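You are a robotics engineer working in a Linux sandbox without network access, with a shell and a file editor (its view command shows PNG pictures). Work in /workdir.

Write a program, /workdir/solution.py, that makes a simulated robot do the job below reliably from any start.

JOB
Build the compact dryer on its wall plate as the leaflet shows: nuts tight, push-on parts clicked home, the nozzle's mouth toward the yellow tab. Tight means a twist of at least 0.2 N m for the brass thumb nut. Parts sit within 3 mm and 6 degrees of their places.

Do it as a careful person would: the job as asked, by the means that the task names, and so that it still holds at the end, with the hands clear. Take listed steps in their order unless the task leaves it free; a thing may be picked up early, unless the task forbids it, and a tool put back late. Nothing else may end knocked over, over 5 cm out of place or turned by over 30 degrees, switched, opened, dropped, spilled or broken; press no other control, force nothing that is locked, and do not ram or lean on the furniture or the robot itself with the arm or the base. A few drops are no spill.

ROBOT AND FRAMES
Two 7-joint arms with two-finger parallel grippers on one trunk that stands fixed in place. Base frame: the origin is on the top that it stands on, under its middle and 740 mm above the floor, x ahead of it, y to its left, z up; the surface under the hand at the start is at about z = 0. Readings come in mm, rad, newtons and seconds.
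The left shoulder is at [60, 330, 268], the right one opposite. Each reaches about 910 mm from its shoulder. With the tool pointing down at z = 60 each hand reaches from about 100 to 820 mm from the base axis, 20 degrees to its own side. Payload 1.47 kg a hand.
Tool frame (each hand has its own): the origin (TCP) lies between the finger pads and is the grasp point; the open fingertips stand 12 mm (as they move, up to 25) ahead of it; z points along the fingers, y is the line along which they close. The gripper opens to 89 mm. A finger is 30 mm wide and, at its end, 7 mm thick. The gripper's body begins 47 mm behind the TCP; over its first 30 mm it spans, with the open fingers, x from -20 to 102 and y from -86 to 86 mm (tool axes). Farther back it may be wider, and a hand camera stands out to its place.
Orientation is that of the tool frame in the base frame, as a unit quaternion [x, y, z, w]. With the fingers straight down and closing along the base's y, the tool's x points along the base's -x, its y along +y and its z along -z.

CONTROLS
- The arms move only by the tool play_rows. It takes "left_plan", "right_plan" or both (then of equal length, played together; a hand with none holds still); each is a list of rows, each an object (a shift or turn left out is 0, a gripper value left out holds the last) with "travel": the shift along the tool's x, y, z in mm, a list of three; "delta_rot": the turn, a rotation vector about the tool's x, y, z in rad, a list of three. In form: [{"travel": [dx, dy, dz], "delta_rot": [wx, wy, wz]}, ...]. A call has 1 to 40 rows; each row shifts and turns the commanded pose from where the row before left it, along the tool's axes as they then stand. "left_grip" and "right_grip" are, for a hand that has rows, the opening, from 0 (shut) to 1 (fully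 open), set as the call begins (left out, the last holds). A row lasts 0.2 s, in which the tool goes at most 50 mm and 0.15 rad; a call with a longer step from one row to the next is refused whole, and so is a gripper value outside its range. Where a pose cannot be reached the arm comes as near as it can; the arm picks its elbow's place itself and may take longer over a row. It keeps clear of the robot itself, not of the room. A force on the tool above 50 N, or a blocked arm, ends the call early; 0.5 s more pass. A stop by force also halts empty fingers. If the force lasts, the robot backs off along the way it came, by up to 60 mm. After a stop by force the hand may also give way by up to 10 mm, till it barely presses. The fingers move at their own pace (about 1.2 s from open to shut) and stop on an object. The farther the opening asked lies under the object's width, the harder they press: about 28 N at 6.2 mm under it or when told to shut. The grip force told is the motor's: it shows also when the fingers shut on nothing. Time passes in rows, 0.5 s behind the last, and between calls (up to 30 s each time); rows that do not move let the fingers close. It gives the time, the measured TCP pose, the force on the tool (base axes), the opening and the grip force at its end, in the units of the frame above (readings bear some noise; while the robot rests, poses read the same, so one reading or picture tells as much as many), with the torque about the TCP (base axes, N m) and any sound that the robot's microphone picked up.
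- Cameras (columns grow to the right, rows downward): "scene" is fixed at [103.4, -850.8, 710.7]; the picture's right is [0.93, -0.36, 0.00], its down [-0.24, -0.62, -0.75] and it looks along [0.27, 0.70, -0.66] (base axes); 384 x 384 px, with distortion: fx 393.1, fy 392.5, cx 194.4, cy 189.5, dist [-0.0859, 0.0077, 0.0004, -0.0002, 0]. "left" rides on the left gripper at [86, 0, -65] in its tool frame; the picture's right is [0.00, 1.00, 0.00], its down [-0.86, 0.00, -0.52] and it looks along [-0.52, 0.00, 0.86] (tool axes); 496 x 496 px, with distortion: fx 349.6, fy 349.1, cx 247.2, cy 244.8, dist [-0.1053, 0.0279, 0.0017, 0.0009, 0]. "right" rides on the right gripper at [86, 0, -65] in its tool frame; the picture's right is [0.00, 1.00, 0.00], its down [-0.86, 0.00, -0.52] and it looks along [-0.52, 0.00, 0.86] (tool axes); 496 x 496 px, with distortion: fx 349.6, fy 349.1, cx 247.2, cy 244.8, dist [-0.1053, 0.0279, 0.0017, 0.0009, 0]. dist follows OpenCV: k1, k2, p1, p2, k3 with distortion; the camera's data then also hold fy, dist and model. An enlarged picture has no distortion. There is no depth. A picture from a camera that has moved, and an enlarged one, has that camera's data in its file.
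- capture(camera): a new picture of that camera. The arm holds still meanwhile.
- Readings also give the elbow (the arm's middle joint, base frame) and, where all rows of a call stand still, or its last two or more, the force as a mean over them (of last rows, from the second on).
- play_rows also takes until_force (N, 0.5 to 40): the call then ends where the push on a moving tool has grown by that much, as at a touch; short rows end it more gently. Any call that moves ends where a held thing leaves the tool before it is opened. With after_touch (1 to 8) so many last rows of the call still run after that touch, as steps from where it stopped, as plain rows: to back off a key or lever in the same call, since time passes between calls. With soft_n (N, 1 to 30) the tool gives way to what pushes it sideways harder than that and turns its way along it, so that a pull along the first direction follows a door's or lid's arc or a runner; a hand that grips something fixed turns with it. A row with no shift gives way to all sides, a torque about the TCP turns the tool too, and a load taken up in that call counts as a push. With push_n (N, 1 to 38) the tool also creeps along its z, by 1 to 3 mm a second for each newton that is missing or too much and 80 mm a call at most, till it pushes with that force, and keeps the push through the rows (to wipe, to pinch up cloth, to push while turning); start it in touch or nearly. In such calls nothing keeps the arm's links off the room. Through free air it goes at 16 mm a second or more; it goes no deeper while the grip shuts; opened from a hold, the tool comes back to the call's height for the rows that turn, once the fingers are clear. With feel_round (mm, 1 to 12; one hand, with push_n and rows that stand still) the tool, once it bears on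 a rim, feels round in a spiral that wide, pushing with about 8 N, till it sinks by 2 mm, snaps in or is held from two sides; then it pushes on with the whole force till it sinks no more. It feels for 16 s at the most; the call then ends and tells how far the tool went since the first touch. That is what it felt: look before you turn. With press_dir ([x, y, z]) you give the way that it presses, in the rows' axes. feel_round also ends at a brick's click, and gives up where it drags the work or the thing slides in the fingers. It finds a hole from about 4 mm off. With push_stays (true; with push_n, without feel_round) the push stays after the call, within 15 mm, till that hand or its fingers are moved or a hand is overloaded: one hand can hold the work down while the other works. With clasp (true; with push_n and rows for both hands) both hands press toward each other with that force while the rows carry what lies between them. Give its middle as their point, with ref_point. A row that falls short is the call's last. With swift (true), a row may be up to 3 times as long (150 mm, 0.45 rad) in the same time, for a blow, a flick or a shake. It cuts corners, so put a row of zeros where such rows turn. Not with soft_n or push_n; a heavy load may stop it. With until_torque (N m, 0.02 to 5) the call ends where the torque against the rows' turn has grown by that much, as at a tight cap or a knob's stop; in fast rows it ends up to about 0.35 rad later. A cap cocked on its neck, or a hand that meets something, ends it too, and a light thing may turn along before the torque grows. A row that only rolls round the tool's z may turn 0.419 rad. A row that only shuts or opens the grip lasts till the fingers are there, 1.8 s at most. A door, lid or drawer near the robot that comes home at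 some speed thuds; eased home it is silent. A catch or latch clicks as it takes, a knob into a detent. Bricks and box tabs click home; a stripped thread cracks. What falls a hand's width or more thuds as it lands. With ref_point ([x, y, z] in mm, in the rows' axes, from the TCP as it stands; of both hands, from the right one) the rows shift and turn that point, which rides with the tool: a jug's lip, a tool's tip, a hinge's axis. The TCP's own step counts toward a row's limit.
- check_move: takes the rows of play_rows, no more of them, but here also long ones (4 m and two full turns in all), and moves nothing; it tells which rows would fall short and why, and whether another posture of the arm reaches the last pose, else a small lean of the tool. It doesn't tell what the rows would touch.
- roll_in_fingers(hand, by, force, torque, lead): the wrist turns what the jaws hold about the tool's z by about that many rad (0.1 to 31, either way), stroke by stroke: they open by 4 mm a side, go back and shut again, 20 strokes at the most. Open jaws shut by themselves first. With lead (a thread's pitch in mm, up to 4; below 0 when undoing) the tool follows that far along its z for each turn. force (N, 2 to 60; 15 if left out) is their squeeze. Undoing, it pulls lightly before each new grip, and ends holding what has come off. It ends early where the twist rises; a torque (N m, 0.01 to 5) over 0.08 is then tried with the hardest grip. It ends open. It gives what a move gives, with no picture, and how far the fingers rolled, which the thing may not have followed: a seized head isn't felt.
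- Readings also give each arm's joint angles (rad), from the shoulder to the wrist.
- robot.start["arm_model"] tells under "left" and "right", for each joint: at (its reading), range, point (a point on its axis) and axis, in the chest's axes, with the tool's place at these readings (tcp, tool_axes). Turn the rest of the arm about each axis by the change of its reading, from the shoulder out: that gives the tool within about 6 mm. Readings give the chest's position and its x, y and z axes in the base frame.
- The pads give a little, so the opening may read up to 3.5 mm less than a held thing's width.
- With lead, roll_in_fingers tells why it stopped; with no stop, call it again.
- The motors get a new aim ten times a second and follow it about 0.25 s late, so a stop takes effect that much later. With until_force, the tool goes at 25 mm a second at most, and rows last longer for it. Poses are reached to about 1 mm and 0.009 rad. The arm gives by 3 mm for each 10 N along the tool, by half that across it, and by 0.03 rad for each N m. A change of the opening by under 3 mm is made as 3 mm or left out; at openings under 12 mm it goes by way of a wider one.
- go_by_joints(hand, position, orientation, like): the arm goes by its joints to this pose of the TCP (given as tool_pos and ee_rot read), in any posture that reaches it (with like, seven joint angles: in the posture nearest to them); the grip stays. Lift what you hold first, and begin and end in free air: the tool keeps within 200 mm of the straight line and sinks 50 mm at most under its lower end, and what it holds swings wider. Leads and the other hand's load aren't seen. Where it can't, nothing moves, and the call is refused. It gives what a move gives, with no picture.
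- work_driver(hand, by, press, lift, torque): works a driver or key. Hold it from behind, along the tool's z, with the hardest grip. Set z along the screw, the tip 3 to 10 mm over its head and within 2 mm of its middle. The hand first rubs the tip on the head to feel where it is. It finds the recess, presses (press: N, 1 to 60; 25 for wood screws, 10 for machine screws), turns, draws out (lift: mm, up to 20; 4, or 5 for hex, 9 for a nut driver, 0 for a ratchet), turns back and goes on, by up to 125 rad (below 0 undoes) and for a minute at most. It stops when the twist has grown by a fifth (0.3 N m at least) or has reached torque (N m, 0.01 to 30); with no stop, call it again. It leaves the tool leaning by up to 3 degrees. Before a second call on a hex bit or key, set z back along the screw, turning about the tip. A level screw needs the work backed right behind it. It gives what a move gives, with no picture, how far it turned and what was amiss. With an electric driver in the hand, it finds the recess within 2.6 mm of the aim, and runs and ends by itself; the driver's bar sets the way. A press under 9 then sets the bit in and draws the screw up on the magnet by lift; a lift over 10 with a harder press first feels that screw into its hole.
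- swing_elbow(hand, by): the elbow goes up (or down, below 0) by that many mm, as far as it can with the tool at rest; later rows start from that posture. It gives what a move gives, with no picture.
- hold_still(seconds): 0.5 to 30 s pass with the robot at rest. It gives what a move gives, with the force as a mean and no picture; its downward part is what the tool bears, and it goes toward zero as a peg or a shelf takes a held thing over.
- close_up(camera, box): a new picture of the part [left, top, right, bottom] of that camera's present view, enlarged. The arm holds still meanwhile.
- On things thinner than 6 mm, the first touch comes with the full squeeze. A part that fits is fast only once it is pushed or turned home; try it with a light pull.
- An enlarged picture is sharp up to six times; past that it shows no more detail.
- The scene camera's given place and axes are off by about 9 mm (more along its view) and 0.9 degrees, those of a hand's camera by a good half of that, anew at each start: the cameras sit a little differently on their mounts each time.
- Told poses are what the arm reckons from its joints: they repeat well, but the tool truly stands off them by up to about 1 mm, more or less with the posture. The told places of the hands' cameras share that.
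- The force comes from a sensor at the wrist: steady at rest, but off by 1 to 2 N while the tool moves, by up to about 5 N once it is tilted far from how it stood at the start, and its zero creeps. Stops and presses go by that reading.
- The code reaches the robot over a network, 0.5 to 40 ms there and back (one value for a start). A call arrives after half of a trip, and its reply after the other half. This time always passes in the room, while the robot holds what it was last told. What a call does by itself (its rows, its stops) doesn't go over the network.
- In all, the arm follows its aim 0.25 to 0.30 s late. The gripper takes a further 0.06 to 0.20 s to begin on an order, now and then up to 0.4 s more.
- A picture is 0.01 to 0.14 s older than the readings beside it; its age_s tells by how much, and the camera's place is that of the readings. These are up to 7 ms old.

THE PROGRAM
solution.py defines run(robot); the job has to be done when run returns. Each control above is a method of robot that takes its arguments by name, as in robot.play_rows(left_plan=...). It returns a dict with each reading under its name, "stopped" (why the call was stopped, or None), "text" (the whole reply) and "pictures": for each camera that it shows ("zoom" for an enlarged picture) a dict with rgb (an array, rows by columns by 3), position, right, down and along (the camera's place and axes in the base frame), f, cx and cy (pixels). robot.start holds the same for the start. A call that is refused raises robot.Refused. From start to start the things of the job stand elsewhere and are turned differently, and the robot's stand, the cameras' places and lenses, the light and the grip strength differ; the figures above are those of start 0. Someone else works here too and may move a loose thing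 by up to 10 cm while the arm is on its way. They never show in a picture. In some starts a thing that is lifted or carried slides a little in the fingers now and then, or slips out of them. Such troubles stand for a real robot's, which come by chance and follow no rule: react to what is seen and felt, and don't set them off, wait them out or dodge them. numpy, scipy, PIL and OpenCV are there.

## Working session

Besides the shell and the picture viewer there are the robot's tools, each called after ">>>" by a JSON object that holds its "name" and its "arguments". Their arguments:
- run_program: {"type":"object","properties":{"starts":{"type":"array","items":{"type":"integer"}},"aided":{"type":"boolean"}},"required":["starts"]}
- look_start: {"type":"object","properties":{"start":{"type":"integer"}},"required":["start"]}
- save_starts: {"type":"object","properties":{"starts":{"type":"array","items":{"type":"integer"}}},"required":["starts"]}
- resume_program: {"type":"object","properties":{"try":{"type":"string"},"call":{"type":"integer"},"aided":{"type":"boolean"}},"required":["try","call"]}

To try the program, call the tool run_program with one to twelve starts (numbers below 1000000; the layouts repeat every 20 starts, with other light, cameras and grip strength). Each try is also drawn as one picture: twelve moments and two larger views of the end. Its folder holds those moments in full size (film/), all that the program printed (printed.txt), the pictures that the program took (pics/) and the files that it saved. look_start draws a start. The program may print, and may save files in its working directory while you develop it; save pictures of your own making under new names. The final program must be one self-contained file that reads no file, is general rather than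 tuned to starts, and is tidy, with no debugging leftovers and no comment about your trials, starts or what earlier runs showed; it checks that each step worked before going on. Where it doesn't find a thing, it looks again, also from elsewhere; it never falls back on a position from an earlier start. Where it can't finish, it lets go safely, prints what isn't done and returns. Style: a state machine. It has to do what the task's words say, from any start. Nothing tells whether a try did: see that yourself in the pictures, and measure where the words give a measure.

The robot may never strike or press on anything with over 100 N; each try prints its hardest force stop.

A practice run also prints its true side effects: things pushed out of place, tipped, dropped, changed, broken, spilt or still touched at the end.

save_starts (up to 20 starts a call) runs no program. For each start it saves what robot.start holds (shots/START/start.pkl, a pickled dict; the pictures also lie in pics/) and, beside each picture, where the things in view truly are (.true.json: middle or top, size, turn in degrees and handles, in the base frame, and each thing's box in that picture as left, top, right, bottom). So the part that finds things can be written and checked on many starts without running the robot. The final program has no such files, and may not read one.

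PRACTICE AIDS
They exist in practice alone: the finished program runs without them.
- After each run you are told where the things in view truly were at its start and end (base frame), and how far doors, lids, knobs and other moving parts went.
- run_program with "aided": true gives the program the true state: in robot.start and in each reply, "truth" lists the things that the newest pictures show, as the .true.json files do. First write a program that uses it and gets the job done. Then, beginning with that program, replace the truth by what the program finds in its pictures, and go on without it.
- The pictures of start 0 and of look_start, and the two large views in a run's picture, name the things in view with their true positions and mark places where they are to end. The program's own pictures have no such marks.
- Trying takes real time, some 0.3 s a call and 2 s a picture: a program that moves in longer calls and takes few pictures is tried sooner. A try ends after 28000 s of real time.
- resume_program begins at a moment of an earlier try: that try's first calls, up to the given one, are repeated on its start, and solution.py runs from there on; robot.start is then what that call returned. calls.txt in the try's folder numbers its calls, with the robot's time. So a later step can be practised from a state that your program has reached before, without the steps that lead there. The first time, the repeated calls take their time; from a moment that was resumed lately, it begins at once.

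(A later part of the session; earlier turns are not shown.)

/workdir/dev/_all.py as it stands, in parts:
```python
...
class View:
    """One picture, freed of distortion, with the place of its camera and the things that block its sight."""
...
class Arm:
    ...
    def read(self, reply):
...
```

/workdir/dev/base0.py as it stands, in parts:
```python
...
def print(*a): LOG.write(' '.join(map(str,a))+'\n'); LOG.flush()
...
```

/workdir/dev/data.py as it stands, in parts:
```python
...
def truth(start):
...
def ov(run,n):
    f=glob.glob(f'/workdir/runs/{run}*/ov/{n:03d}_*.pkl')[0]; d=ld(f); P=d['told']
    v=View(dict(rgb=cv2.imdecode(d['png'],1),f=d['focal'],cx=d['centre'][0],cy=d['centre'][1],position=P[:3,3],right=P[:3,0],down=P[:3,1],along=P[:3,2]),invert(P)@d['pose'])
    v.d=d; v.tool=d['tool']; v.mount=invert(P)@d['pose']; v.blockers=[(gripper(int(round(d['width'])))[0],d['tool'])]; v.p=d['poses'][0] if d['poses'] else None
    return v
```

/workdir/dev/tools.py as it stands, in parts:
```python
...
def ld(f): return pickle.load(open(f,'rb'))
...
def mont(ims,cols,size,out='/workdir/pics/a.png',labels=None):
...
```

```bash
cd /workdir; sed -n 215,420p src/h_job.py; cat dev/dbg.py dev/data.py dev/tools.py dev/m_cover.py dev/lg.sh
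```

```text
                tool = part.pose @ transfer.grip
                if self.travel(transfer.arm, tool @ shift(z=-HOVER), room, then=[tool]):
                    self.transfer = transfer
                    log("transfer", part.name, transfer.arm.side, transfer.final, transfer.width, transfer.opening, "pick", transfer.arm.chain.describe(tool), "put", transfer.arm.chain.describe(transfer.goal @ transfer.grip), transfer.goal[:3, 3])  #DEV
                    return self.inspect
        self.part = due
        raise Setback(f"no hand reaches the {due.name}")

    def inspect(self):
        """See that the part is still there and lies as was thought, and just where."""
        part = self.part
        before = part.pose
        pose = self.recognise(part, self.close_look(part, before, 15), part.middle() * (1, 1, 0))
        if pose is None:
            raise Setback(f"the {part.name} is not where it was")
        if part.period == ROUND and abs(pose[2, 2]) > 0.5:
            pose = pose @ turn(Z, heading((invert(pose) @ before)[:3, 0]))
        part.pose = min((pose @ turn(Z, yaw) for yaw in range(0, 360, max(part.period, 180))), key=lambda p: gap(p, before)[1])
        distance, angle = gap(part.pose, before)
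        log("inspect", distance, angle)  #DEV
        return self.grasp if distance < 8 and angle < 8 else self.choose

    def grasp(self):
        arm, part, transfer = self.arm, self.part, self.transfer
        tool = part.pose @ transfer.grip
        arm.move(tool @ shift(z=-40), width=transfer.opening)
        if arm.feel(tool[:3, 3] - arm.aim[:3, 3], 8):
            raise Setback("the fingers met something on their way down")
        view = self.close_look(part, part.pose)
        pose, agreed = max(fit(part.shape, [view], part.pose, NEARBY, (3, 2, 1.2, 0.8)),
                           track(part.shape, [view], part.pose, 3, NEARBY), key=lambda entry: entry[1])
        if not self.shows(part, view, pose, agreed):
            raise Setback(f"the {part.name} is not between the fingers")
        log("grasp off", (invert(arm.pose) @ pose - invert(transfer.grip))[:3, 3])  #DEV
        part.pose = pose
        arm.grip(max(transfer.width - 12, 0))
        if not -5 < arm.width - transfer.width < 2.5:
            raise Setback(f"the fingers did not close on the {part.name}")
        self.held = invert(arm.pose) @ part.pose
        self.held[1, 3] = invert(transfer.grip)[1, 3]
        part.last_seen, part.pose = part.middle(), None
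        return self.carry

    def carry(self):
        arm, part, transfer = self.arm, self.part, self.transfer
        above = shift(z=part.entry + 10 if transfer.final else 15) @ transfer.goal
        room = self.room()
        if not self.travel(arm, above @ invert(self.held), room, place(self.held, part.skin)):
            raise Setback(f"there is no way to carry the {part.name}")
        return self.align if transfer.final else self.set_down

    def measure_hold(self):
        """See how the part sits in the fingers."""
        arm, part = self.arm, self.part
        view = self.close_look(part, arm.pose @ self.held, 8)
        del view.blockers[1:]
        start = arm.pose @ self.held
        firm, agreed = fit(part.shape, [view], start, IN_HAND, (3, 2, 1.2, 0.8, 0.6), arm.pose[:3, :3])
        loose, better = fit(part.shape, [view], start, SLIPPED, (5, 3, 2, 1.2, 0.8, 0.6), arm.pose[:3, :3])
        for tag, p, a in (("firm", firm, agreed), ("loose", loose, better)):  #DEV
            log("hold", tag, a, (invert(arm.pose) @ p)[:3, 3] - self.held[:3, 3], np.degrees(rotvec_of(invert(arm.pose) @ p @ invert(self.held))))  #DEV
        show("hold", view, [(part.shape, firm)])  #DEV
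        distance, angle = gap(firm, loose)
        slipped = better > agreed + 0.08 and (distance > 2 or angle > 2)
        self.held = invert(arm.pose) @ (loose if slipped else firm)
        return view

    def set_down(self):
        arm, part, transfer = self.arm, self.part, self.transfer
        self.measure_hold()
        arm.move(shift(z=6) @ transfer.goal @ invert(self.held))
        arm.feel(-10 * Z, 2.5, stride=1.5)
        part.pose, self.held = transfer.goal, None
        arm.grip(transfer.width + 16)
        arm.move(arm.pose @ shift(z=-HOVER))
        return self.choose

    def sight_plate(self, views, part_pose):
        """Find the plate, with all that is fitted on it, in these pictures; the part's goal follows it."""
        plate, seat = self.plate, invert(self.plate.pose) @ self.transfer.goal
        for view in views:
            view.blockers[1:] = [(self.part.shape, part_pose), *self.things(plate, self.part, self.body, self.leaflet)]
        pose, agreed = track(plate.shape, views[::-1], plate.pose, 4, NEARBY)
        log("base", agreed, (pose @ seat - plate.pose @ seat)[:3, 3], heading(pose[:3, 0]), pose[:3, 3])  #DEV
        for view in views: show("base", view, [(plate.shape, pose)])  #DEV
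        if agreed > 0.45:
            plate.pose, self.transfer.goal = pose, pose @ seat

    def align(self):
        """See the held part and what it goes on in the same pictures, and bring it right over its seat."""
        arm, part, transfer = self.arm, self.part, self.transfer
        for _ in range(3):
            self.sight_plate([self.measure_hold(), arm.look()], arm.pose @ self.held)
            goal = shift(z=part.entry + 4) @ transfer.goal @ invert(self.held)
            off = np.linalg.norm((goal - arm.pose)[:2, 3])
            arm.move(goal)
            if off < 1.5:
                break
        if part.name in OFFSET: arm.move(shift(*OFFSET[part.name]) @ goal)  #DEV
        return self.insert

    def height_over_seat(self):
        return (self.arm.pose @ self.held)[2, 3] - self.transfer.goal[2, 3]

    def insert(self):
        arm, part = self.arm, self.part
        aim = arm.aim[:2, 3]  #DEV
        arm.sounds.clear()
        for radius in (0.8, 1.6, 2.4, 3.2, None):
            arm.feel(-(self.height_over_seat() + 3) * Z, 4, stride=2)
            height = self.height_over_seat()
            log("touch", height, arm.force, arm.pose[:2, 3] - aim)  #DEV
            if height < part.thread + 2.8:
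                break
            if radius is None:
                raise Setback(f"the {part.name} did not find its seat")
            arm.wiggle(radius, 6)
            log("felt", radius, self.height_over_seat(), arm.force, arm.pose[:2, 3] - aim)  #DEV
        if part.thread:
            return self.tighten
        arm.feel(-(self.height_over_seat() + 9) * Z, 18 if part.clicks else 10, stride=1.5)
        log("pushed", self.height_over_seat(), arm.force, arm.pose[:2, 3] - aim)  #DEV
        return self.release

    def tighten(self):
        arm, part = self.arm, self.part
        for _ in range(5):
            arm.call("roll_in_fingers", hand=arm.side, by=31, force=15, torque=0.3, lead=1.0)
            view = self.close_look(part, arm.pose @ self.held)  #DEV
            pose, agreed = fit(part.shape, [view], shift(z=self.height_over_seat()) @ self.transfer.goal, np.array([0.3, 0.3, 5, 0.02, 0.02, 0.001]), (4, 3, 2, 1.2, 0.8))  #DEV
            log("nut", agreed, (pose - self.transfer.goal)[:3, 3], self.height_over_seat()); show("nut", view, [(part.shape, pose)])  #DEV
            if arm.stopped:
                break
        return self.release

    def release(self):
        arm, part, transfer = self.arm, self.part, self.transfer
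        arm.grip(transfer.width + 8)
        part.pose, self.held = transfer.goal, None
        arm.move(shift(z=45) @ arm.pose)
        return self.verify

    def verify(self):
        arm, part, transfer = self.arm, self.part, self.transfer
        arm.grip(FULL_OPENING)
        views = [self.close_look(part, part.pose, 20), arm.look()]
        self.sight_plate(views, part.pose)
        views[0].blockers[1:] = self.things(part)
        pose, agreed = fit(part.shape, views[:1], transfer.goal, np.array([0.7, 0.7, 3, 0.02, 0.02, 0.05]), (4, 3, 2, 1.2, 0.8))
        log("verify", agreed, (pose - transfer.goal)[:3, 3], np.degrees(rotvec_of(pose @ invert(transfer.goal))))  #DEV
        show("ver", views[0], [(part.shape, pose)])  #DEV
        if agreed < 0.3 or gap(pose, transfer.goal)[0] > 5: raise RuntimeError("not seated")  #DEV
        if part.clicks and not any(arm.sounds) and not getattr(part, "pressed", 0):
            return self.press
        part.pose, part.fitted = None, part.place_on_plate()
        self.plate.shape.include(part.shape, part.fitted)
        checkpoint(self)  #DEV
        return self.choose

    def press(self):
        """Push the part home with the shut fingers on its top."""
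        arm, part = self.arm, self.part
        part.pressed = 1
        top = 15.6 if part.name == "fan" else 98 if part.name == "cover" else part.shape.corners()[:, 2].max()
        spot = place(self.transfer.goal, (0, 0, top))
        above = frame(spot + (fingertip(0) + 8) * Z, arm.aim[:3, :3])
        arm.move(shift(z=12) @ above)
        arm.grip(0)
        arm.move(above)
        for f in (4, 12, 20, 28, 38):
            arm.feel(-24 * Z, f, stride=1.5)
            log("press", f, arm.pose[2, 3] - fingertip(0) - spot[2])  #DEV
        arm.move(shift(z=20) @ above)
        return self.verify

    def recover(self):
        arm, part = self.arm, self.part
        part.setbacks += 1
        if self.held is not None:
            if abs(arm.width - self.transfer.width) < 5: raise Setback("still held")
            part.last_seen = place(arm.pose @ self.held, part.centre)
        elif part.pose is not None:
            part.last_seen = part.middle()
        part.pose = self.held = None
        arm.grip(self.transfer.opening)
        arm.move(arm.pose @ shift(z=-HOVER))
        return self.survey

    def finish(self):
        if not self.arm.parked:
            self.park()
        undone = [part.name for part in self.parts if part.fitted is None]
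        print("Not fitted: " + ", ".join(undone) if undone else "The dryer is built.")


def run(robot):
    robot = Spy(robot)  #DEV
    job = Job(robot)
    resume(job)  #DEV
    job.run()


# ---- development aids (not in the final program)
import pickle, os, time as _time
_LOG = open("log.txt", "w")
def log(*a): _LOG.write(" ".join(str(np.round(x, 2)) if isinstance(x, (np.ndarray, float)) else str(x) for x in a) + "\n"); _LOG.flush()
np.set_printoptions(precision=2, suppress=True, linewidth=200)
_N = [0]
def show(tag, view, items):
    _N[0] += 1; os.makedirs("ov", exist_ok=True)
    im = (255 * (view.rgb[:, :, ::-1] / 255.) ** 0.75).astype('uint8').copy()
    for shape, pose in items:
        m = Match(view, shape, pose, 0.8)
        for p, s in zip(view.project(place(pose, m.points)), m.support()):
            cv2.circle(im, tuple((p * 16).round().astype(int).tolist()), 14, (0, 255, 0) if s > 0.5 else (255, 0, 255), -1, cv2.LINE_AA, 4)
    cv2.imwrite(f"ov/{_N[0]:03d}_{tag}.jpg", im, [1, 88])
    job = _JOB[0]
    pickle.dump(dict(png=cv2.imencode('.png', view.rgb)[1], focal=view.focal, centre=view.centre, pose=view.pose, told=view.told, poses=[p for _, p in items], tool=job.arm.pose, width=job.arm.width, held=job.held,
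                     part=job.part and job.part.name, things={i: t.pose for i, t in enumerate([job.plate, job.leaflet, *job.parts])}), open(f"ov/{_N[0]:03d}_{tag}.pkl", "wb"))
    log(f"  ov{_N[0]:03d}")
_JOB = [None]; OFFSET = {}
def checkpoint(job):
    st = dict(things=[(t.pose, getattr(t, "fitted", None), getattr(t, "last_seen", None)) for t in [job.plate, job.leaflet, *job.parts]], bare=job.bare, arm=job.arms.index(job.arm),
              arms=[(a.mount, a.wood, a.parked) for a in job.arms])
    t = job.arm.robot.n
    pickle.dump(st, open(f"ck_{t}.pkl", "wb")); log("CHECKPOINT", t)
def resume(job):
    _JOB[0] = job
    if job.arm.robot.start["time_s"] > 1:
        st = pickle.load(open(RESUME, "rb"))
        for t, (p, f, l) in zip([job.plate, job.leaflet, *job.parts], st["things"]):
            t.pose = p
            if not isinstance(t, Part): continue
            t.last_seen = l
            if f is True: f = t.place_on_plate()
            if f is not None and f is not False: t.fitted, t.pose = f, None; job.plate.shape.include(t.shape, f)
        job.bare, job.arm = st["bare"], job.arms[st["arm"]]
        for a, (m, w, p) in zip(job.arms, st["arms"]): a.mount, a.wood, a.parked = m, w, p
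        job.start = job.choose
class Spy:
    def __init__(s, robot):
        s._r = robot; s.Refused = robot.Refused; s.start = dict(robot.start); s.n = 0; s.truth = robot.start.get("truth"); s.t = 0
        if s.start["time_s"] > 1:
            s.n = int(RESUME.split("_")[-1][:-4]) + 1
            old = pickle.load(open(os.path.dirname(RESUME) + "/start.pkl", "rb"))
            s.start = {**old, **robot.hold_still(seconds=0.5), "pictures": old["pictures"]}
        pickle.dump(s.start, open("start.pkl", "wb"))
    def __getattr__(s, name):
        f = getattr(s._r, name)
        def g(**k):
            s.n += 1
            if s.n > 1400: raise RuntimeError("too many calls")
            try: r = f(**k)
            except s.Refused as e: log(f"  #{s.n} {name} REFUSED", e); raise
            s.last = r
            if r.get("truth"): s.truth = r["truth"]
            h = k.get("hand") or ("left" if "left_plan" in k else "right")
            if name == "check_move":
                if "short" in r["text"]: log(f"  #{s.n} check:", r["text"][:200])
            elif h + "_tool_pos" in r:
                s.t = r["time_s"]
                extra = [l for l in r["text"].split("\n") if not l.startswith(("left_", "right_", "chest", "time_s", "left joints", "right joints"))]
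                log(f"  #{s.n} t{r['time_s']} {name[:4]} {h[0]}", " ".join(f"{a.replace(h + '_', '')}={len(b) if a.endswith('plan') else round(b, 2) if isinstance(b, float) else b}" for a, b in k.items() if a not in ("position", "orientation", "like", "hand")),
                    r[h + "_tool_pos"], "F", r[h + "_wrist_force"], "w", r[h + "_gripper_width"], " | ".join(extra).replace("the force on the tool changed by as much as was asked", "FORCE").split("; the commanded pose now")[0])
            return r
        return g
exec(open('/workdir/dev/tools.py').read())
SHORT={'white capacitor':'capacitor','fan motor':'motor','black fan housing':'housing','blue timer':'timer','green terminal block':'terminal','red fuse carrier':'fuse','orange fan':'fan','brass thumb nut':'nut','yellow air filter':'filter','brown heater':'heater','white dryer cover':'cover','air nozzle':'nozzle','teal button cap':'button','dryer wall plate':'plate','dryer leaflet':'leaflet'}
def truth(start):
    L=start%20; out={}
    def add(t):
        if t['name'] in SHORT: out[(SHORT[t['name']],tuple(t['centre']))]=dict(t,kind=SHORT[t['name']])
    for f in glob.glob(f'/workdir/shots/{L}/pics/*.true.json'):
        for t in json.load(open(f))['things']: add(t)
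    for f in glob.glob('/workdir/runs/010_start*/survey.pkl'):
        if int(f.split('start')[1].split('/')[0])%20==L:
            for k,s,p,pic,tr in ld(f):
                if k=='wide':
                    for t in tr: add(t)
    return list(out.values())
def pic(f):
    p=json.load(open(f[:-4]+'.json')); p['rgb']=cv2.imread(f)[:,:,::-1].copy(); return p
def views_of(run,first=False):
    out=[]
    for f in sorted(glob.glob(f'/workdir/runs/{run}/pics/*.png')):
        if '/000_' in f and not first or 'scene' in f: continue
        v=View(pic(f)); v.file=f; v.kind=f.split('_')[-1][:-4]; v.tool=v.told@invert(CAMERA); v.blockers=[(gripper(89)[0],v.tool)]; out.append(v)
    return out
RUNS=['009_start0']+[f'010_start{k}' for k in range(20,30)]
def startof(run): return int(run.split('start')[1])
def ov(run,n):
    f=glob.glob(f'/workdir/runs/{run}*/ov/{n:03d}_*.pkl')[0]; d=ld(f); P=d['told']
    v=View(dict(rgb=cv2.imdecode(d['png'],1),f=d['focal'],cx=d['centre'][0],cy=d['centre'][1],position=P[:3,3],right=P[:3,0],down=P[:3,1],along=P[:3,2]),invert(P)@d['pose'])
    v.d=d; v.tool=d['tool']; v.mount=invert(P)@d['pose']; v.blockers=[(gripper(int(round(d['width'])))[0],d['tool'])]; v.p=d['poses'][0] if d['poses'] else None
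    return v
import sys,glob,pickle,json,os
_src=''.join(open(f).read() for f in sorted(glob.glob('/workdir/src/*.py')))
exec(compile(_src,'/workdir/dev/_all.py','exec'),globals()); open('/workdir/dev/_all.py','w').write(_src)
np.set_printoptions(precision=2,suppress=True,linewidth=200)
def ld(f): return pickle.load(open(f,'rb'))
def overlay(view,items,S=1.5,g=0.75,reach=0.8,dots=True):
    im=cv2.resize((255*(view.rgb[:,:,::-1]/255.)**g).astype('uint8'),None,fx=S,fy=S,interpolation=cv2.INTER_CUBIC)
    for shape,pose in items:
        m=Match(view,shape,pose,reach); px=(view.project(place(pose,m.points))+0.5)*S-0.5
        for p,s in zip(px,m.support()):
            cv2.circle(im,tuple((p*16).round().astype(int).tolist()),18,(0,255,0) if s>0.5 else (255,0,255),-1,cv2.LINE_AA,4)
    return im
def mont(ims,cols,size,out='/workdir/pics/a.png',labels=None):
    o=[]
    for k,i in enumerate(ims):
        s=size/max(i.shape[:2]); i=cv2.resize(i,None,fx=s,fy=s,interpolation=cv2.INTER_AREA if s<1 else cv2.INTER_CUBIC)
        c=np.zeros((size,size,3),'uint8'); c[:i.shape[0],:i.shape[1]]=i[:size,:size]
        if labels: cv2.putText(c,str(labels[k]),(3,14),0,0.5,(0,0,0),3);cv2.putText(c,str(labels[k]),(3,14),0,0.5,(255,255,255),1)
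        o.append(c)
    while len(o)%cols: o.append(o[0]*0)
    cv2.imwrite(out,np.vstack([np.hstack(o[i:i+cols]) for i in range(0,len(o),cols)]))
class Frozen(Shape):
    rec=[]; pos=None
    def count(s,l):
        if Frozen.pos is None: n=Shape.count(s,l); Frozen.rec.append(n); return n
        Frozen.pos+=1; return Frozen.rec[Frozen.pos-1]
def measure(build,dims,views,pose,free_mount=False,mount=np.eye(4),reaches=(3,2,1.5,1,.8,.6,.6),pdoubt=(5,5,.05,1e-4,1e-4,.1),ddoubt=1.0,jitter=False):
    """refine dims (dict) of build(Shape, dims)"""
    keys=list(dims); d0=np.array([dims[k] for k in keys],float); nd=len(keys)
    doubt=np.r_[np.full(nd,ddoubt),pdoubt,np.array([5,5,5,.02,.02,.02,.01])*(1 if free_mount else 1e-5)]
    grp=None
    if jitter:
        grp=[];eyes=[]
        for v in views:
            j=[i for i,e in enumerate(eyes) if np.linalg.norm(e-v.told[:3,3])<3]
            if not j: eyes.append(v.told[:3,3]); j=[len(eyes)-1]
            grp.append(j[0])
        doubt=np.r_[doubt,np.full(3*len(eyes),jitter)]
    vals=np.zeros(len(doubt)); f0=[v.focal for v in views]; cache={}
    def shape_of(v):
        key=v[:nd].tobytes()
        if key not in cache:
            if len(cache)==0: Frozen.rec=[];Frozen.pos=None
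            else: Frozen.pos=0
            cache[key]=build(Frozen,dict(zip(keys,d0+v[:nd])))
        return cache[key]
    def setup(v):
        M=nudge(mount,v[nd+6:nd+12])
        for i,(w,f) in enumerate(zip(views,f0)):
            w.pose=w.told@M; w.focal=f*(1+v[nd+12])
            if grp: w.pose=shift(*v[nd+13+3*grp[i]:][:3])@w.pose
        return shape_of(v),nudge(pose,v[nd:nd+6]),M
    for reach in reaches:
        sh,P,M=setup(vals); ms=[Match(w,sh,P,reach) for w in views]; eyes_=[place(invert(P),w.eye) for w in views]
        def misses(v):
            sh,P,M=setup(v); o=[]
            for m,e in zip(ms,eyes_):
                m.points=sh.edges(e)[0][m.index]; o.append(m.misses(P))
            return np.concatenate(o)
        vals=solve(misses,ms,vals,doubt,2)
    sh,P,M=setup(vals)
    print('dims',{k:round(float(x),2) for k,x in zip(keys,d0+vals[:nd])})
    print('pose',P[:3,3],round(heading(P[:3,0]),2),'agree',round(agreement(sh,views,P),3))
    if free_mount: print('mount',M[:3,3],np.degrees(rotvec_of(M)),'focal',round(vals[nd+12],4))
    if grp: print('jit',vals[nd+13:].reshape(-1,3).ravel())
    return sh,P,M
def rect(view,pose,z,half,S,grid=10,g=0.7):
    a=np.arange(-half,half,1/S); U,W=np.meshgrid(a,a,indexing='ij')
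    px=view.project(place(pose,np.dstack([U,W,np.full(U.shape,z)]).reshape(-1,3))).reshape(len(a),len(a),2)
    im=(255*(sample(view.rgb,px)[:,:,::-1]/255.)**g).astype('uint8'); o=im.copy()
    for k in range(-int(half/grid),int(half/grid)+1):
        p=int(round((k*grid+half)*S)); c=(0,0,255) if k==0 else (255,255,0)
        cv2.line(o,(p,0),(p,len(a)),c,1); cv2.line(o,(0,p),(len(a),p),c,1)
    im=cv2.addWeighted(im,0.7,o,0.3,0)
    for k in range(-int(half/grid),int(half/grid)+1,2):
        p=int(round((k*grid+half)*S)); cv2.putText(im,str(k*grid),(p-10,12),0,0.4,(0,0,255),1); cv2.putText(im,str(k*grid),(0,p+4),0,0.4,(0,0,255),1)
    return im
exec(open('/workdir/dev/data.py').read())
def build(S,d):
    shape = S(2.0); T=96
    corners = [np.vstack([circle(radius, z, corner[:2], 12) for corner in rectangle(159, 179, 0)])
               for radius, z in ((8, 0), (8, T - 3.5), (5.5, T - 0.5))]
    shape.solids.append(Solid(np.vstack(corners)))
    for z, inset in ((0, 0), (d['ez'], d['ins'])):
        for side in (-1, 1):
            shape.line((side * (87.5 - inset), -86, z), (side * (87.5 - inset), 86, z))
            shape.line((-76, side * (97.5 - inset), z), (76, side * (97.5 - inset), z))
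    for slot in range(7):
        shape.loop(rectangle(d['sw'], d['sl'], d['sz'], (d['sx'] + 7 * slot, d['sy'])))
    shape.spacing = 1.0
    C=(d['cx'],d['cy']); B=(d['bx'],d['by'])
    shape.lathe([(d['co'], T), (d['co'], d['ct'])], C, bore=19)
    shape.ring(d['ci'], d['ct2'], C)
    shape.ring(d['ci2'], d['cz'], C)
    shape.lathe([(d['bo'], T), (d['bo'], d['bt'])], B, bore=10)
    shape.ring(d['bi'], d['bt2'], B)
    return shape
ims=[]
D=dict(ez=94.5,ins=1,sw=2.7,sl=65.5,sz=96,sx=15,sy=22,cx=-48,cy=0,bx=-48,by=56,co=22.5,ct=111,ci=19,ct2=112,ci2=18.6,cz=96,bo=14.5,bt=105.5,bi=10,bt2=105.5)
V=[]
for n in (76,77,78,83,86):
    v=ov('017',n); sh=build(Shape,D)
    P,a=fit(sh,[v],shift(z=2)@v.p,ANYHOW,(3,2,1.2,.8)); print(n,a,P[:3,3],np.degrees(rotvec_of(P)))
    v.told=invert(P)@v.pose; v.pose=v.told; v.blockers=[(v.blockers[0][0],invert(P)@v.tool)]; V.append(v)
sh,P,M=measure(build,D,V,np.eye(4),reaches=(1.5,1,.8,.6),pdoubt=(3,3,3,.01,.01,.01),jitter=0.5)
for v in V[1::2]: ims.append(overlay(v,[(sh,P)],S=2,g=1.6))
mont(ims,2,900)
#!/bin/bash
# lg.sh run [from] [to]: condensed log
f=$(ls -d /workdir/runs/$1*/ | head -1)log.txt
sed -n "${2:-1},${3:-\$}p" $f | grep -v "^  ov\|^STATE\|^  miss" | awk '!(/^  #/ && !/heard|stopped|roll|REFUSED|check|push_n/)' | cut -c1-${W:-190}
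```

```bash
cd /workdir; ls runs/005_start0/*.pkl; ls runs/017_start0/ov | grep jpg | tr '\n' ' '; grep -n "housing" -A12 dev/m_parts.py | head -80
```

```text
runs/005_start0/cap0.pkl
runs/005_start0/cap1.pkl
runs/005_start0/cap2.pkl
runs/005_start0/cap3.pkl
runs/005_start0/cover0.pkl
runs/005_start0/cover1.pkl
runs/005_start0/cover2.pkl
runs/005_start0/cover3.pkl
runs/005_start0/fan1.pkl
runs/005_start0/fan2.pkl
runs/005_start0/fan3.pkl
runs/005_start0/filter0.pkl
runs/005_start0/filter1.pkl
runs/005_start0/filter2.pkl
runs/005_start0/filter3.pkl
runs/005_start0/filter4.pkl
runs/005_start0/fuse0.pkl
runs/005_start0/fuse1.pkl
runs/005_start0/fuse2.pkl
runs/005_start0/fuse3.pkl
runs/005_start0/fuse4.pkl
runs/005_start0/heater0.pkl
runs/005_start0/heater1.pkl
runs/005_start0/heater2.pkl
runs/005_start0/heater3.pkl
runs/005_start0/housing0.pkl
runs/005_start0/housing1.pkl
runs/005_start0/housing2.pkl
runs/005_start0/motor0.pkl
runs/005_start0/motor1.pkl
runs/005_start0/motor2.pkl
runs/005_start0/motor3.pkl
runs/005_start0/nozzle1.pkl
runs/005_start0/nozzle2.pkl
runs/005_start0/nozzle3.pkl
runs/005_start0/nut1.pkl
runs/005_start0/nut2.pkl
runs/005_start0/nut3.pkl
runs/005_start0/term1.pkl
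runs/005_start0/term2.pkl
runs/005_start0/term3.pkl
runs/005_start0/timer0.pkl
runs/005_start0/timer1.pkl
runs/005_start0/timer2.pkl
runs/005_start0/timer3.pkl
001_rec.jpg 002_rec.jpg 003_hold.jpg 004_base.jpg 005_base.jpg 006_hold.jpg 007_base.jpg 008_base.jpg 009_base.jpg 010_base.jpg 011_ver.jpg 012_base.jpg 013_base.jpg 014_ver.jpg 015_rec.jpg 016_rec.jpg 017_hold.jpg 018_base.jpg 019_base.jpg 020_base.jpg 021_base.jpg 022_ver.jpg 023_rec.jpg 024_rec.jpg 025_hold.jpg 026_rec.jpg 027_rec.jpg 028_hold.jpg 029_base.jpg 030_base.jpg 031_nut.jpg 032_nut.jpg 033_nut.jpg 034_base.jpg 035_base.jpg 036_ver.jpg 037_rec.jpg 038_rec.jpg 039_hold.jpg 040_rec.jpg 041_rec.jpg 042_hold.jpg 043_base.jpg 044_base.jpg 045_nut.jpg 046_nut.jpg 047_nut.jpg 048_base.jpg 049_base.jpg 050_ver.jpg 051_rec.jpg 052_rec.jpg 053_hold.jpg 054_rec.jpg 055_rec.jpg 056_hold.jpg 057_base.jpg 058_base.jpg 059_hold.jpg 060_base.jpg 061_base.jpg 062_base.jpg 063_base.jpg 064_ver.jpg 065_rec.jpg 066_rec.jpg 067_hold.jpg 068_base.jpg 069_base.jpg 070_base.jpg 071_base.jpg 072_ver.jpg 073_base.jpg 074_base.jpg 075_ver.jpg 076_rec.jpg 077_rec.jpg 078_hold.jpg 079_base.jpg 080_base.jpg 081_base.jpg 082_base.jpg 083_ver.jpg 084_base.jpg 085_base.jpg 086_ver.jpg 087_rec.jpg 088_rec.jpg 36:@job('housing','right',shift(428.3,-353.6)@turn(Z,3.6),R=33,H=47,cR=19.5,cr=16,top=60,e=54,er=9.5,hole=4,ew=8,ox=59,ow=30,oy=-16,oz0=8,oz1=38,ez=3.5)
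37-def _(S,d):
38-    s=S(2); s.lathe([(d['R'],0),(d['R'],d['H'])]); s.lathe([(d['cR'],d['H']),(d['cR'],d['top'])],bore=d['cr']); s.ring(d['cr'],d['top'])
39-    for k in (-1,1):
40-        s.lathe([(d['er'],d['H']-3),(d['er'],d['H'])],(0,k*d['e']),rings=[1]); s.ring(d['er'],d['H']-d['ez'],(0,k*d['e'])); s.ring(d['hole'],d['H'],(0,k*d['e']))
41-        for j in (-1,1): s.line((j*d['ew'],k*32,d['H']),(j*d['ew'],k*46,d['H']))
42-    s.prism([rectangle(d['ox']-29,d['ow'],z,(-(d['ox']+29)/2,d['oy'])) for z in (d['oz0'],d['oz1'])]); return s
43-@job('cover','left',shift(487,377)@turn(Z,15),L=175,W=195,H=98,top=112,R=22,r=18.5,cx=-50,cy=0,bx=-50,by=56,bR=15,bz=106,br=10,gx=15,gp=7,gy=22,gw=64,gt=2.5)
44-def _(S,d):
45-    s=S(3); s.solids.append(Solid(brick((-d['L']/2,d['L']/2),(-d['W']/2,d['W']/2),(0,d['H']-2))))
46-    for z,i in ((0,0),(d['H']-1.5,1.5)):
47-        for k in (-1,1):
48-            s.line((k*(d['L']/2-i),-85,z),(k*(d['L']/2-i),85,z)); s.line((-75,k*(d['W']/2-i),z),(75,k*(d['W']/2-i),z))
```

View /workdir/pics/leaflet.png

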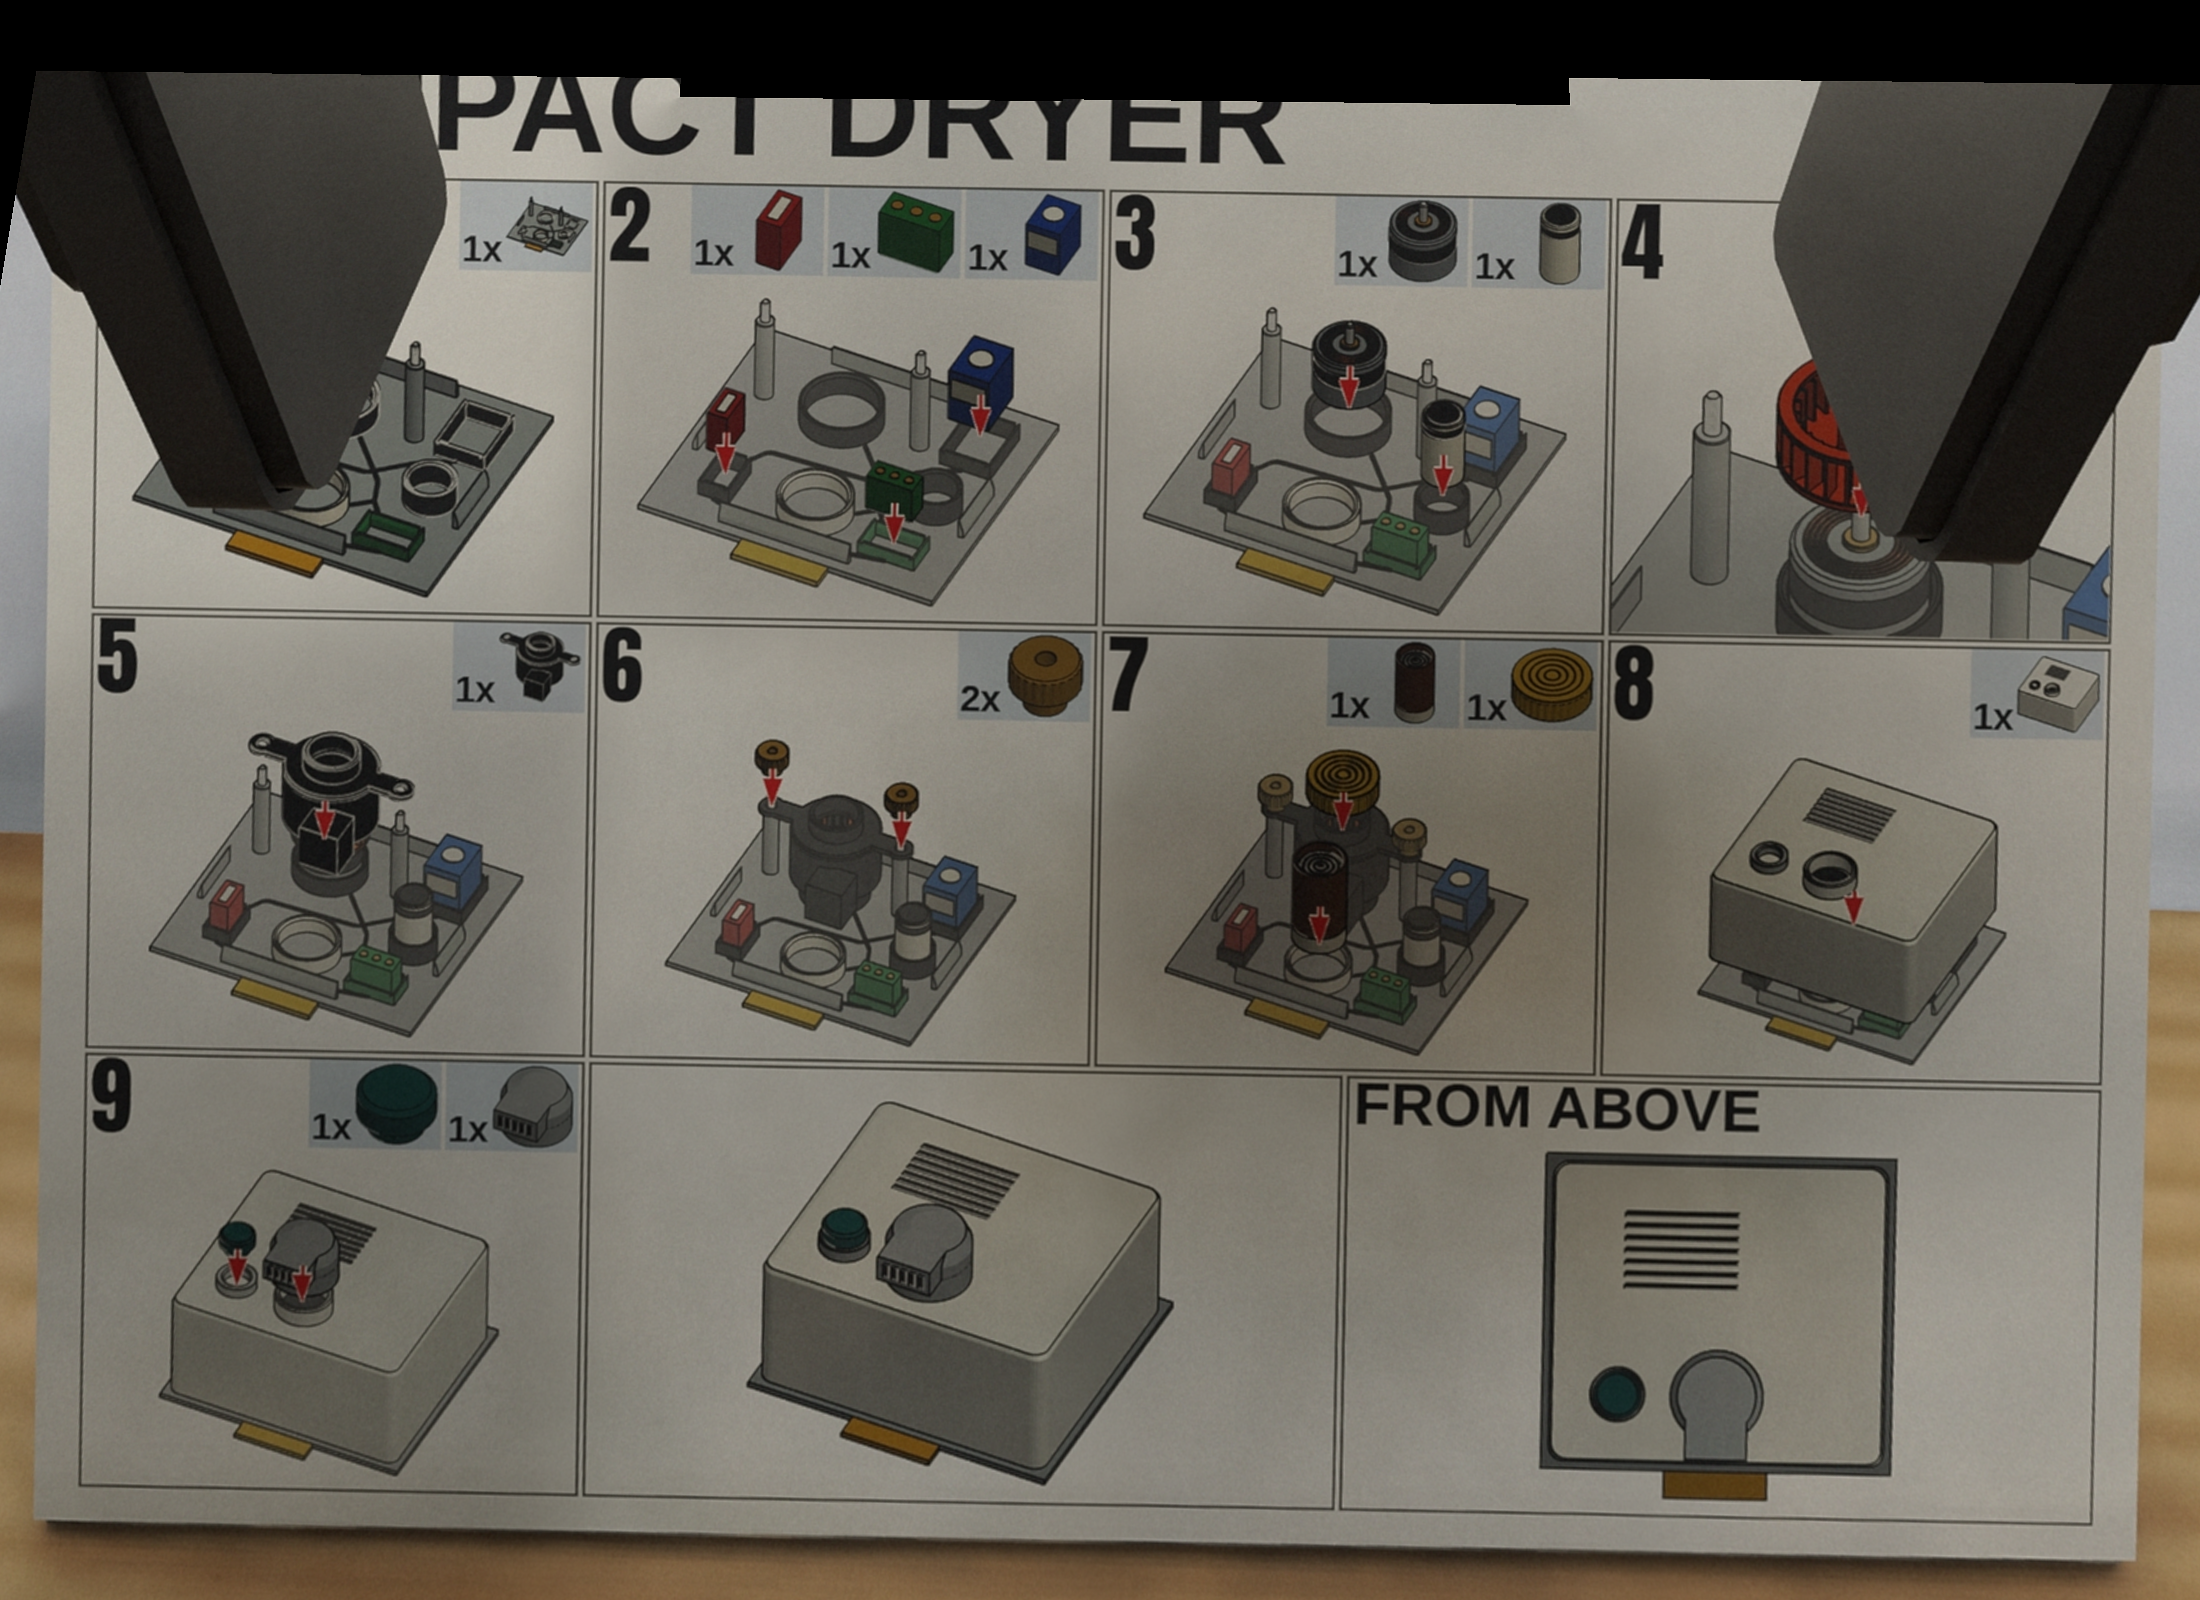

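```bash
cd /workdir; sed -n 1,14p dev/m_parts.py; grep -n "nozzle" -A8 dev/m_parts.py; tail -12 dev/m_parts.py; python3 -c "
exec(open('dev/data.py').read())
for t in truth(0): print(t['kind'],t['centre'],t.get('size'),t.get('turn'))
"
```

```text
from tools import *
cal=ld('cal0.pkl')
def V(name,h,run='005'):
    o=[]
    for f in sorted(glob.glob(f'/workdir/runs/{run}_start0/{name}?.pkl')):
        v=View(ld(f)['pic'],cal[h][0]); v.focal*=cal[h][1]; o.append(v)
    return o
J={}
def job(name,h,pose,run='005',**dims):
    def deco(f): J[name]=(f,dims,h,pose,run)
    return deco
@job('cap','left',shift(221,101),R=13.5,c=1.2,H=52,b0=42,b1=48,r=10.8)
def _(S,d):
    s=S(1.5); s.lathe([(d['R']-d['c'],0),(d['R'],d['c']),(d['R'],d['H']-d['c']),(d['R']-d['c'],d['H'])]); s.ring(d['R'],d['b0']); s.ring(d['R'],d['b1']); s.ring(d['r'],d['H']); return s
53:@job('nozzle','left',shift(214,234)@turn(Z,199)@shift(5),R=27,z1=16,r2=26,z2=26,r3=23,z3=37,mx=37,mw=34,m0=20,m1=38,sp=6,sw=4,s0=23,s1=35)
54-def _(S,d):
55-    s=S(1.5); s.lathe([(d['R'],0),(d['R'],d['z1']),(d['r2'],d['z2']),(d['r3'],d['z3'])],rings=[0,1,3])
56-    s.prism([rectangle(d['mx']-10,d['mw'],z,(-(d['mx']+10)/2,0)) for z in (d['m0'],d['m1'])])
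57-    for k in range(-2,3): s.loop(np.array([[-d['mx'],k*d['sp']+a*d['sw']/2,z] for a,z in ((-1,d['s0']),(1,d['s0']),(1,d['s1']),(-1,d['s1']))]))
58-    return s
59-def block(S,d):
60-    s=S(1.5); s.prism([rectangle(d['L']-2*d['c'],d['W']-2*d['c'],0),rectangle(d['L'],d['W'],d['c']),rectangle(d['L'],d['W'],d['H'])]); return s
61-@job('fuse','left',shift(319,163,7)@turn(Z,101)@turn(Y,-90)@turn(Z,90)@shift(z=-16),L=26,W=14,H=32,c=1.5,a=18,b=6)
@job('term','right',shift(269,-299,8)@turn(Z,112)@turn(Y,-90)@turn(Z,90)@shift(z=-14),L=32,W=16,H=28,c=1.5,r=3,p=10)
def _(S,d):
    s=block(S,d)
    for k in (-1,0,1): s.ring(d['r'],d['H'],(k*d['p'],0))
    return s
if __name__=='__main__':
    ims=[]
    for n in sys.argv[1:]:
        f,d,h,P,run=J[n]; vs=V(n,h,run); print('==',n)
        sh,P,M=measure(f,d,vs,P,mount=cal[h][0],jitter=0.3,ddoubt=0.3,reaches=(4,3,2.5,2,1.5,1.2,1,.8,.6,.6))
        ims+=[overlay(v,[(sh,P)]) for v in vs[:1]+vs[-1:]]
    mont(ims,5,380)
capacitor [221.0, 101.0, 26.0] [27.0, 27.0, 52.0] None
motor [200.0, -96.0, 27.0] [46.0, 46.0, 53.0] None
housing [416.0, -354.0, 30.0] [127.0, 92.0, 60.0] None
timer [449.0, -188.0, 14.0] [28.0, 36.0, 42.0] None
terminal [269.0, -299.0, 8.0] [32.0, 16.0, 28.0] None
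fuse [319.0, 163.0, 7.0] [14.0, 26.0, 32.0] None
fan [261.0, -195.0, 11.0] [56.0, 56.0, 22.0] None
nut [160.0, -446.0, 10.0] [25.0, 25.0, 20.0] None
nut [175.0, -337.0, 10.0] [25.0, 25.0, 20.0] None
filter [346.0, -515.0, 9.0] [53.0, 53.0, 18.0] None
heater [451.0, 200.0, 20.0] [40.0, 40.0, 78.0] None
cover [487.0, 377.0, 56.0] [195.0, 175.0, 112.0] None
nozzle [214.0, 234.0, 21.0] [54.0, 64.0, 42.0] None
plate [357.0, -10.0, 41.0] [204.0, 200.0, 82.0] None
leaflet [633.0, -41.0, 133.0] [420.0, 193.0, 265.0] None
button [150.0, 157.0, 10.0] [28.0, 28.0, 19.0] None
```

```bash
cd /workdir; cat > dev/m_hn.py <<'EOF'
exec(open('/workdir/dev/data.py').read())
def G(v,g=0.45,S=1): return (255*(v.rgb[:,:,::-1]/255.)**g).astype('uint8')
ims=[]
for k in (0,1,2): ims.append(G(View(ld(f'/workdir/runs/005_start0/housing{k}.pkl')['pic'])))
for n in (16,17,22): ims.append(G(ov('017',n)))
for k in (1,2,3): ims.append(G(View(ld(f'/workdir/runs/005_start0/nozzle{k}.pkl')['pic']),0.8))
for n in (87,88): ims.append(G(ov('017',n),0.8))
mont(ims,4,470)
EOF
python3 dev/m_hn.py
```

```text
(no output)
```

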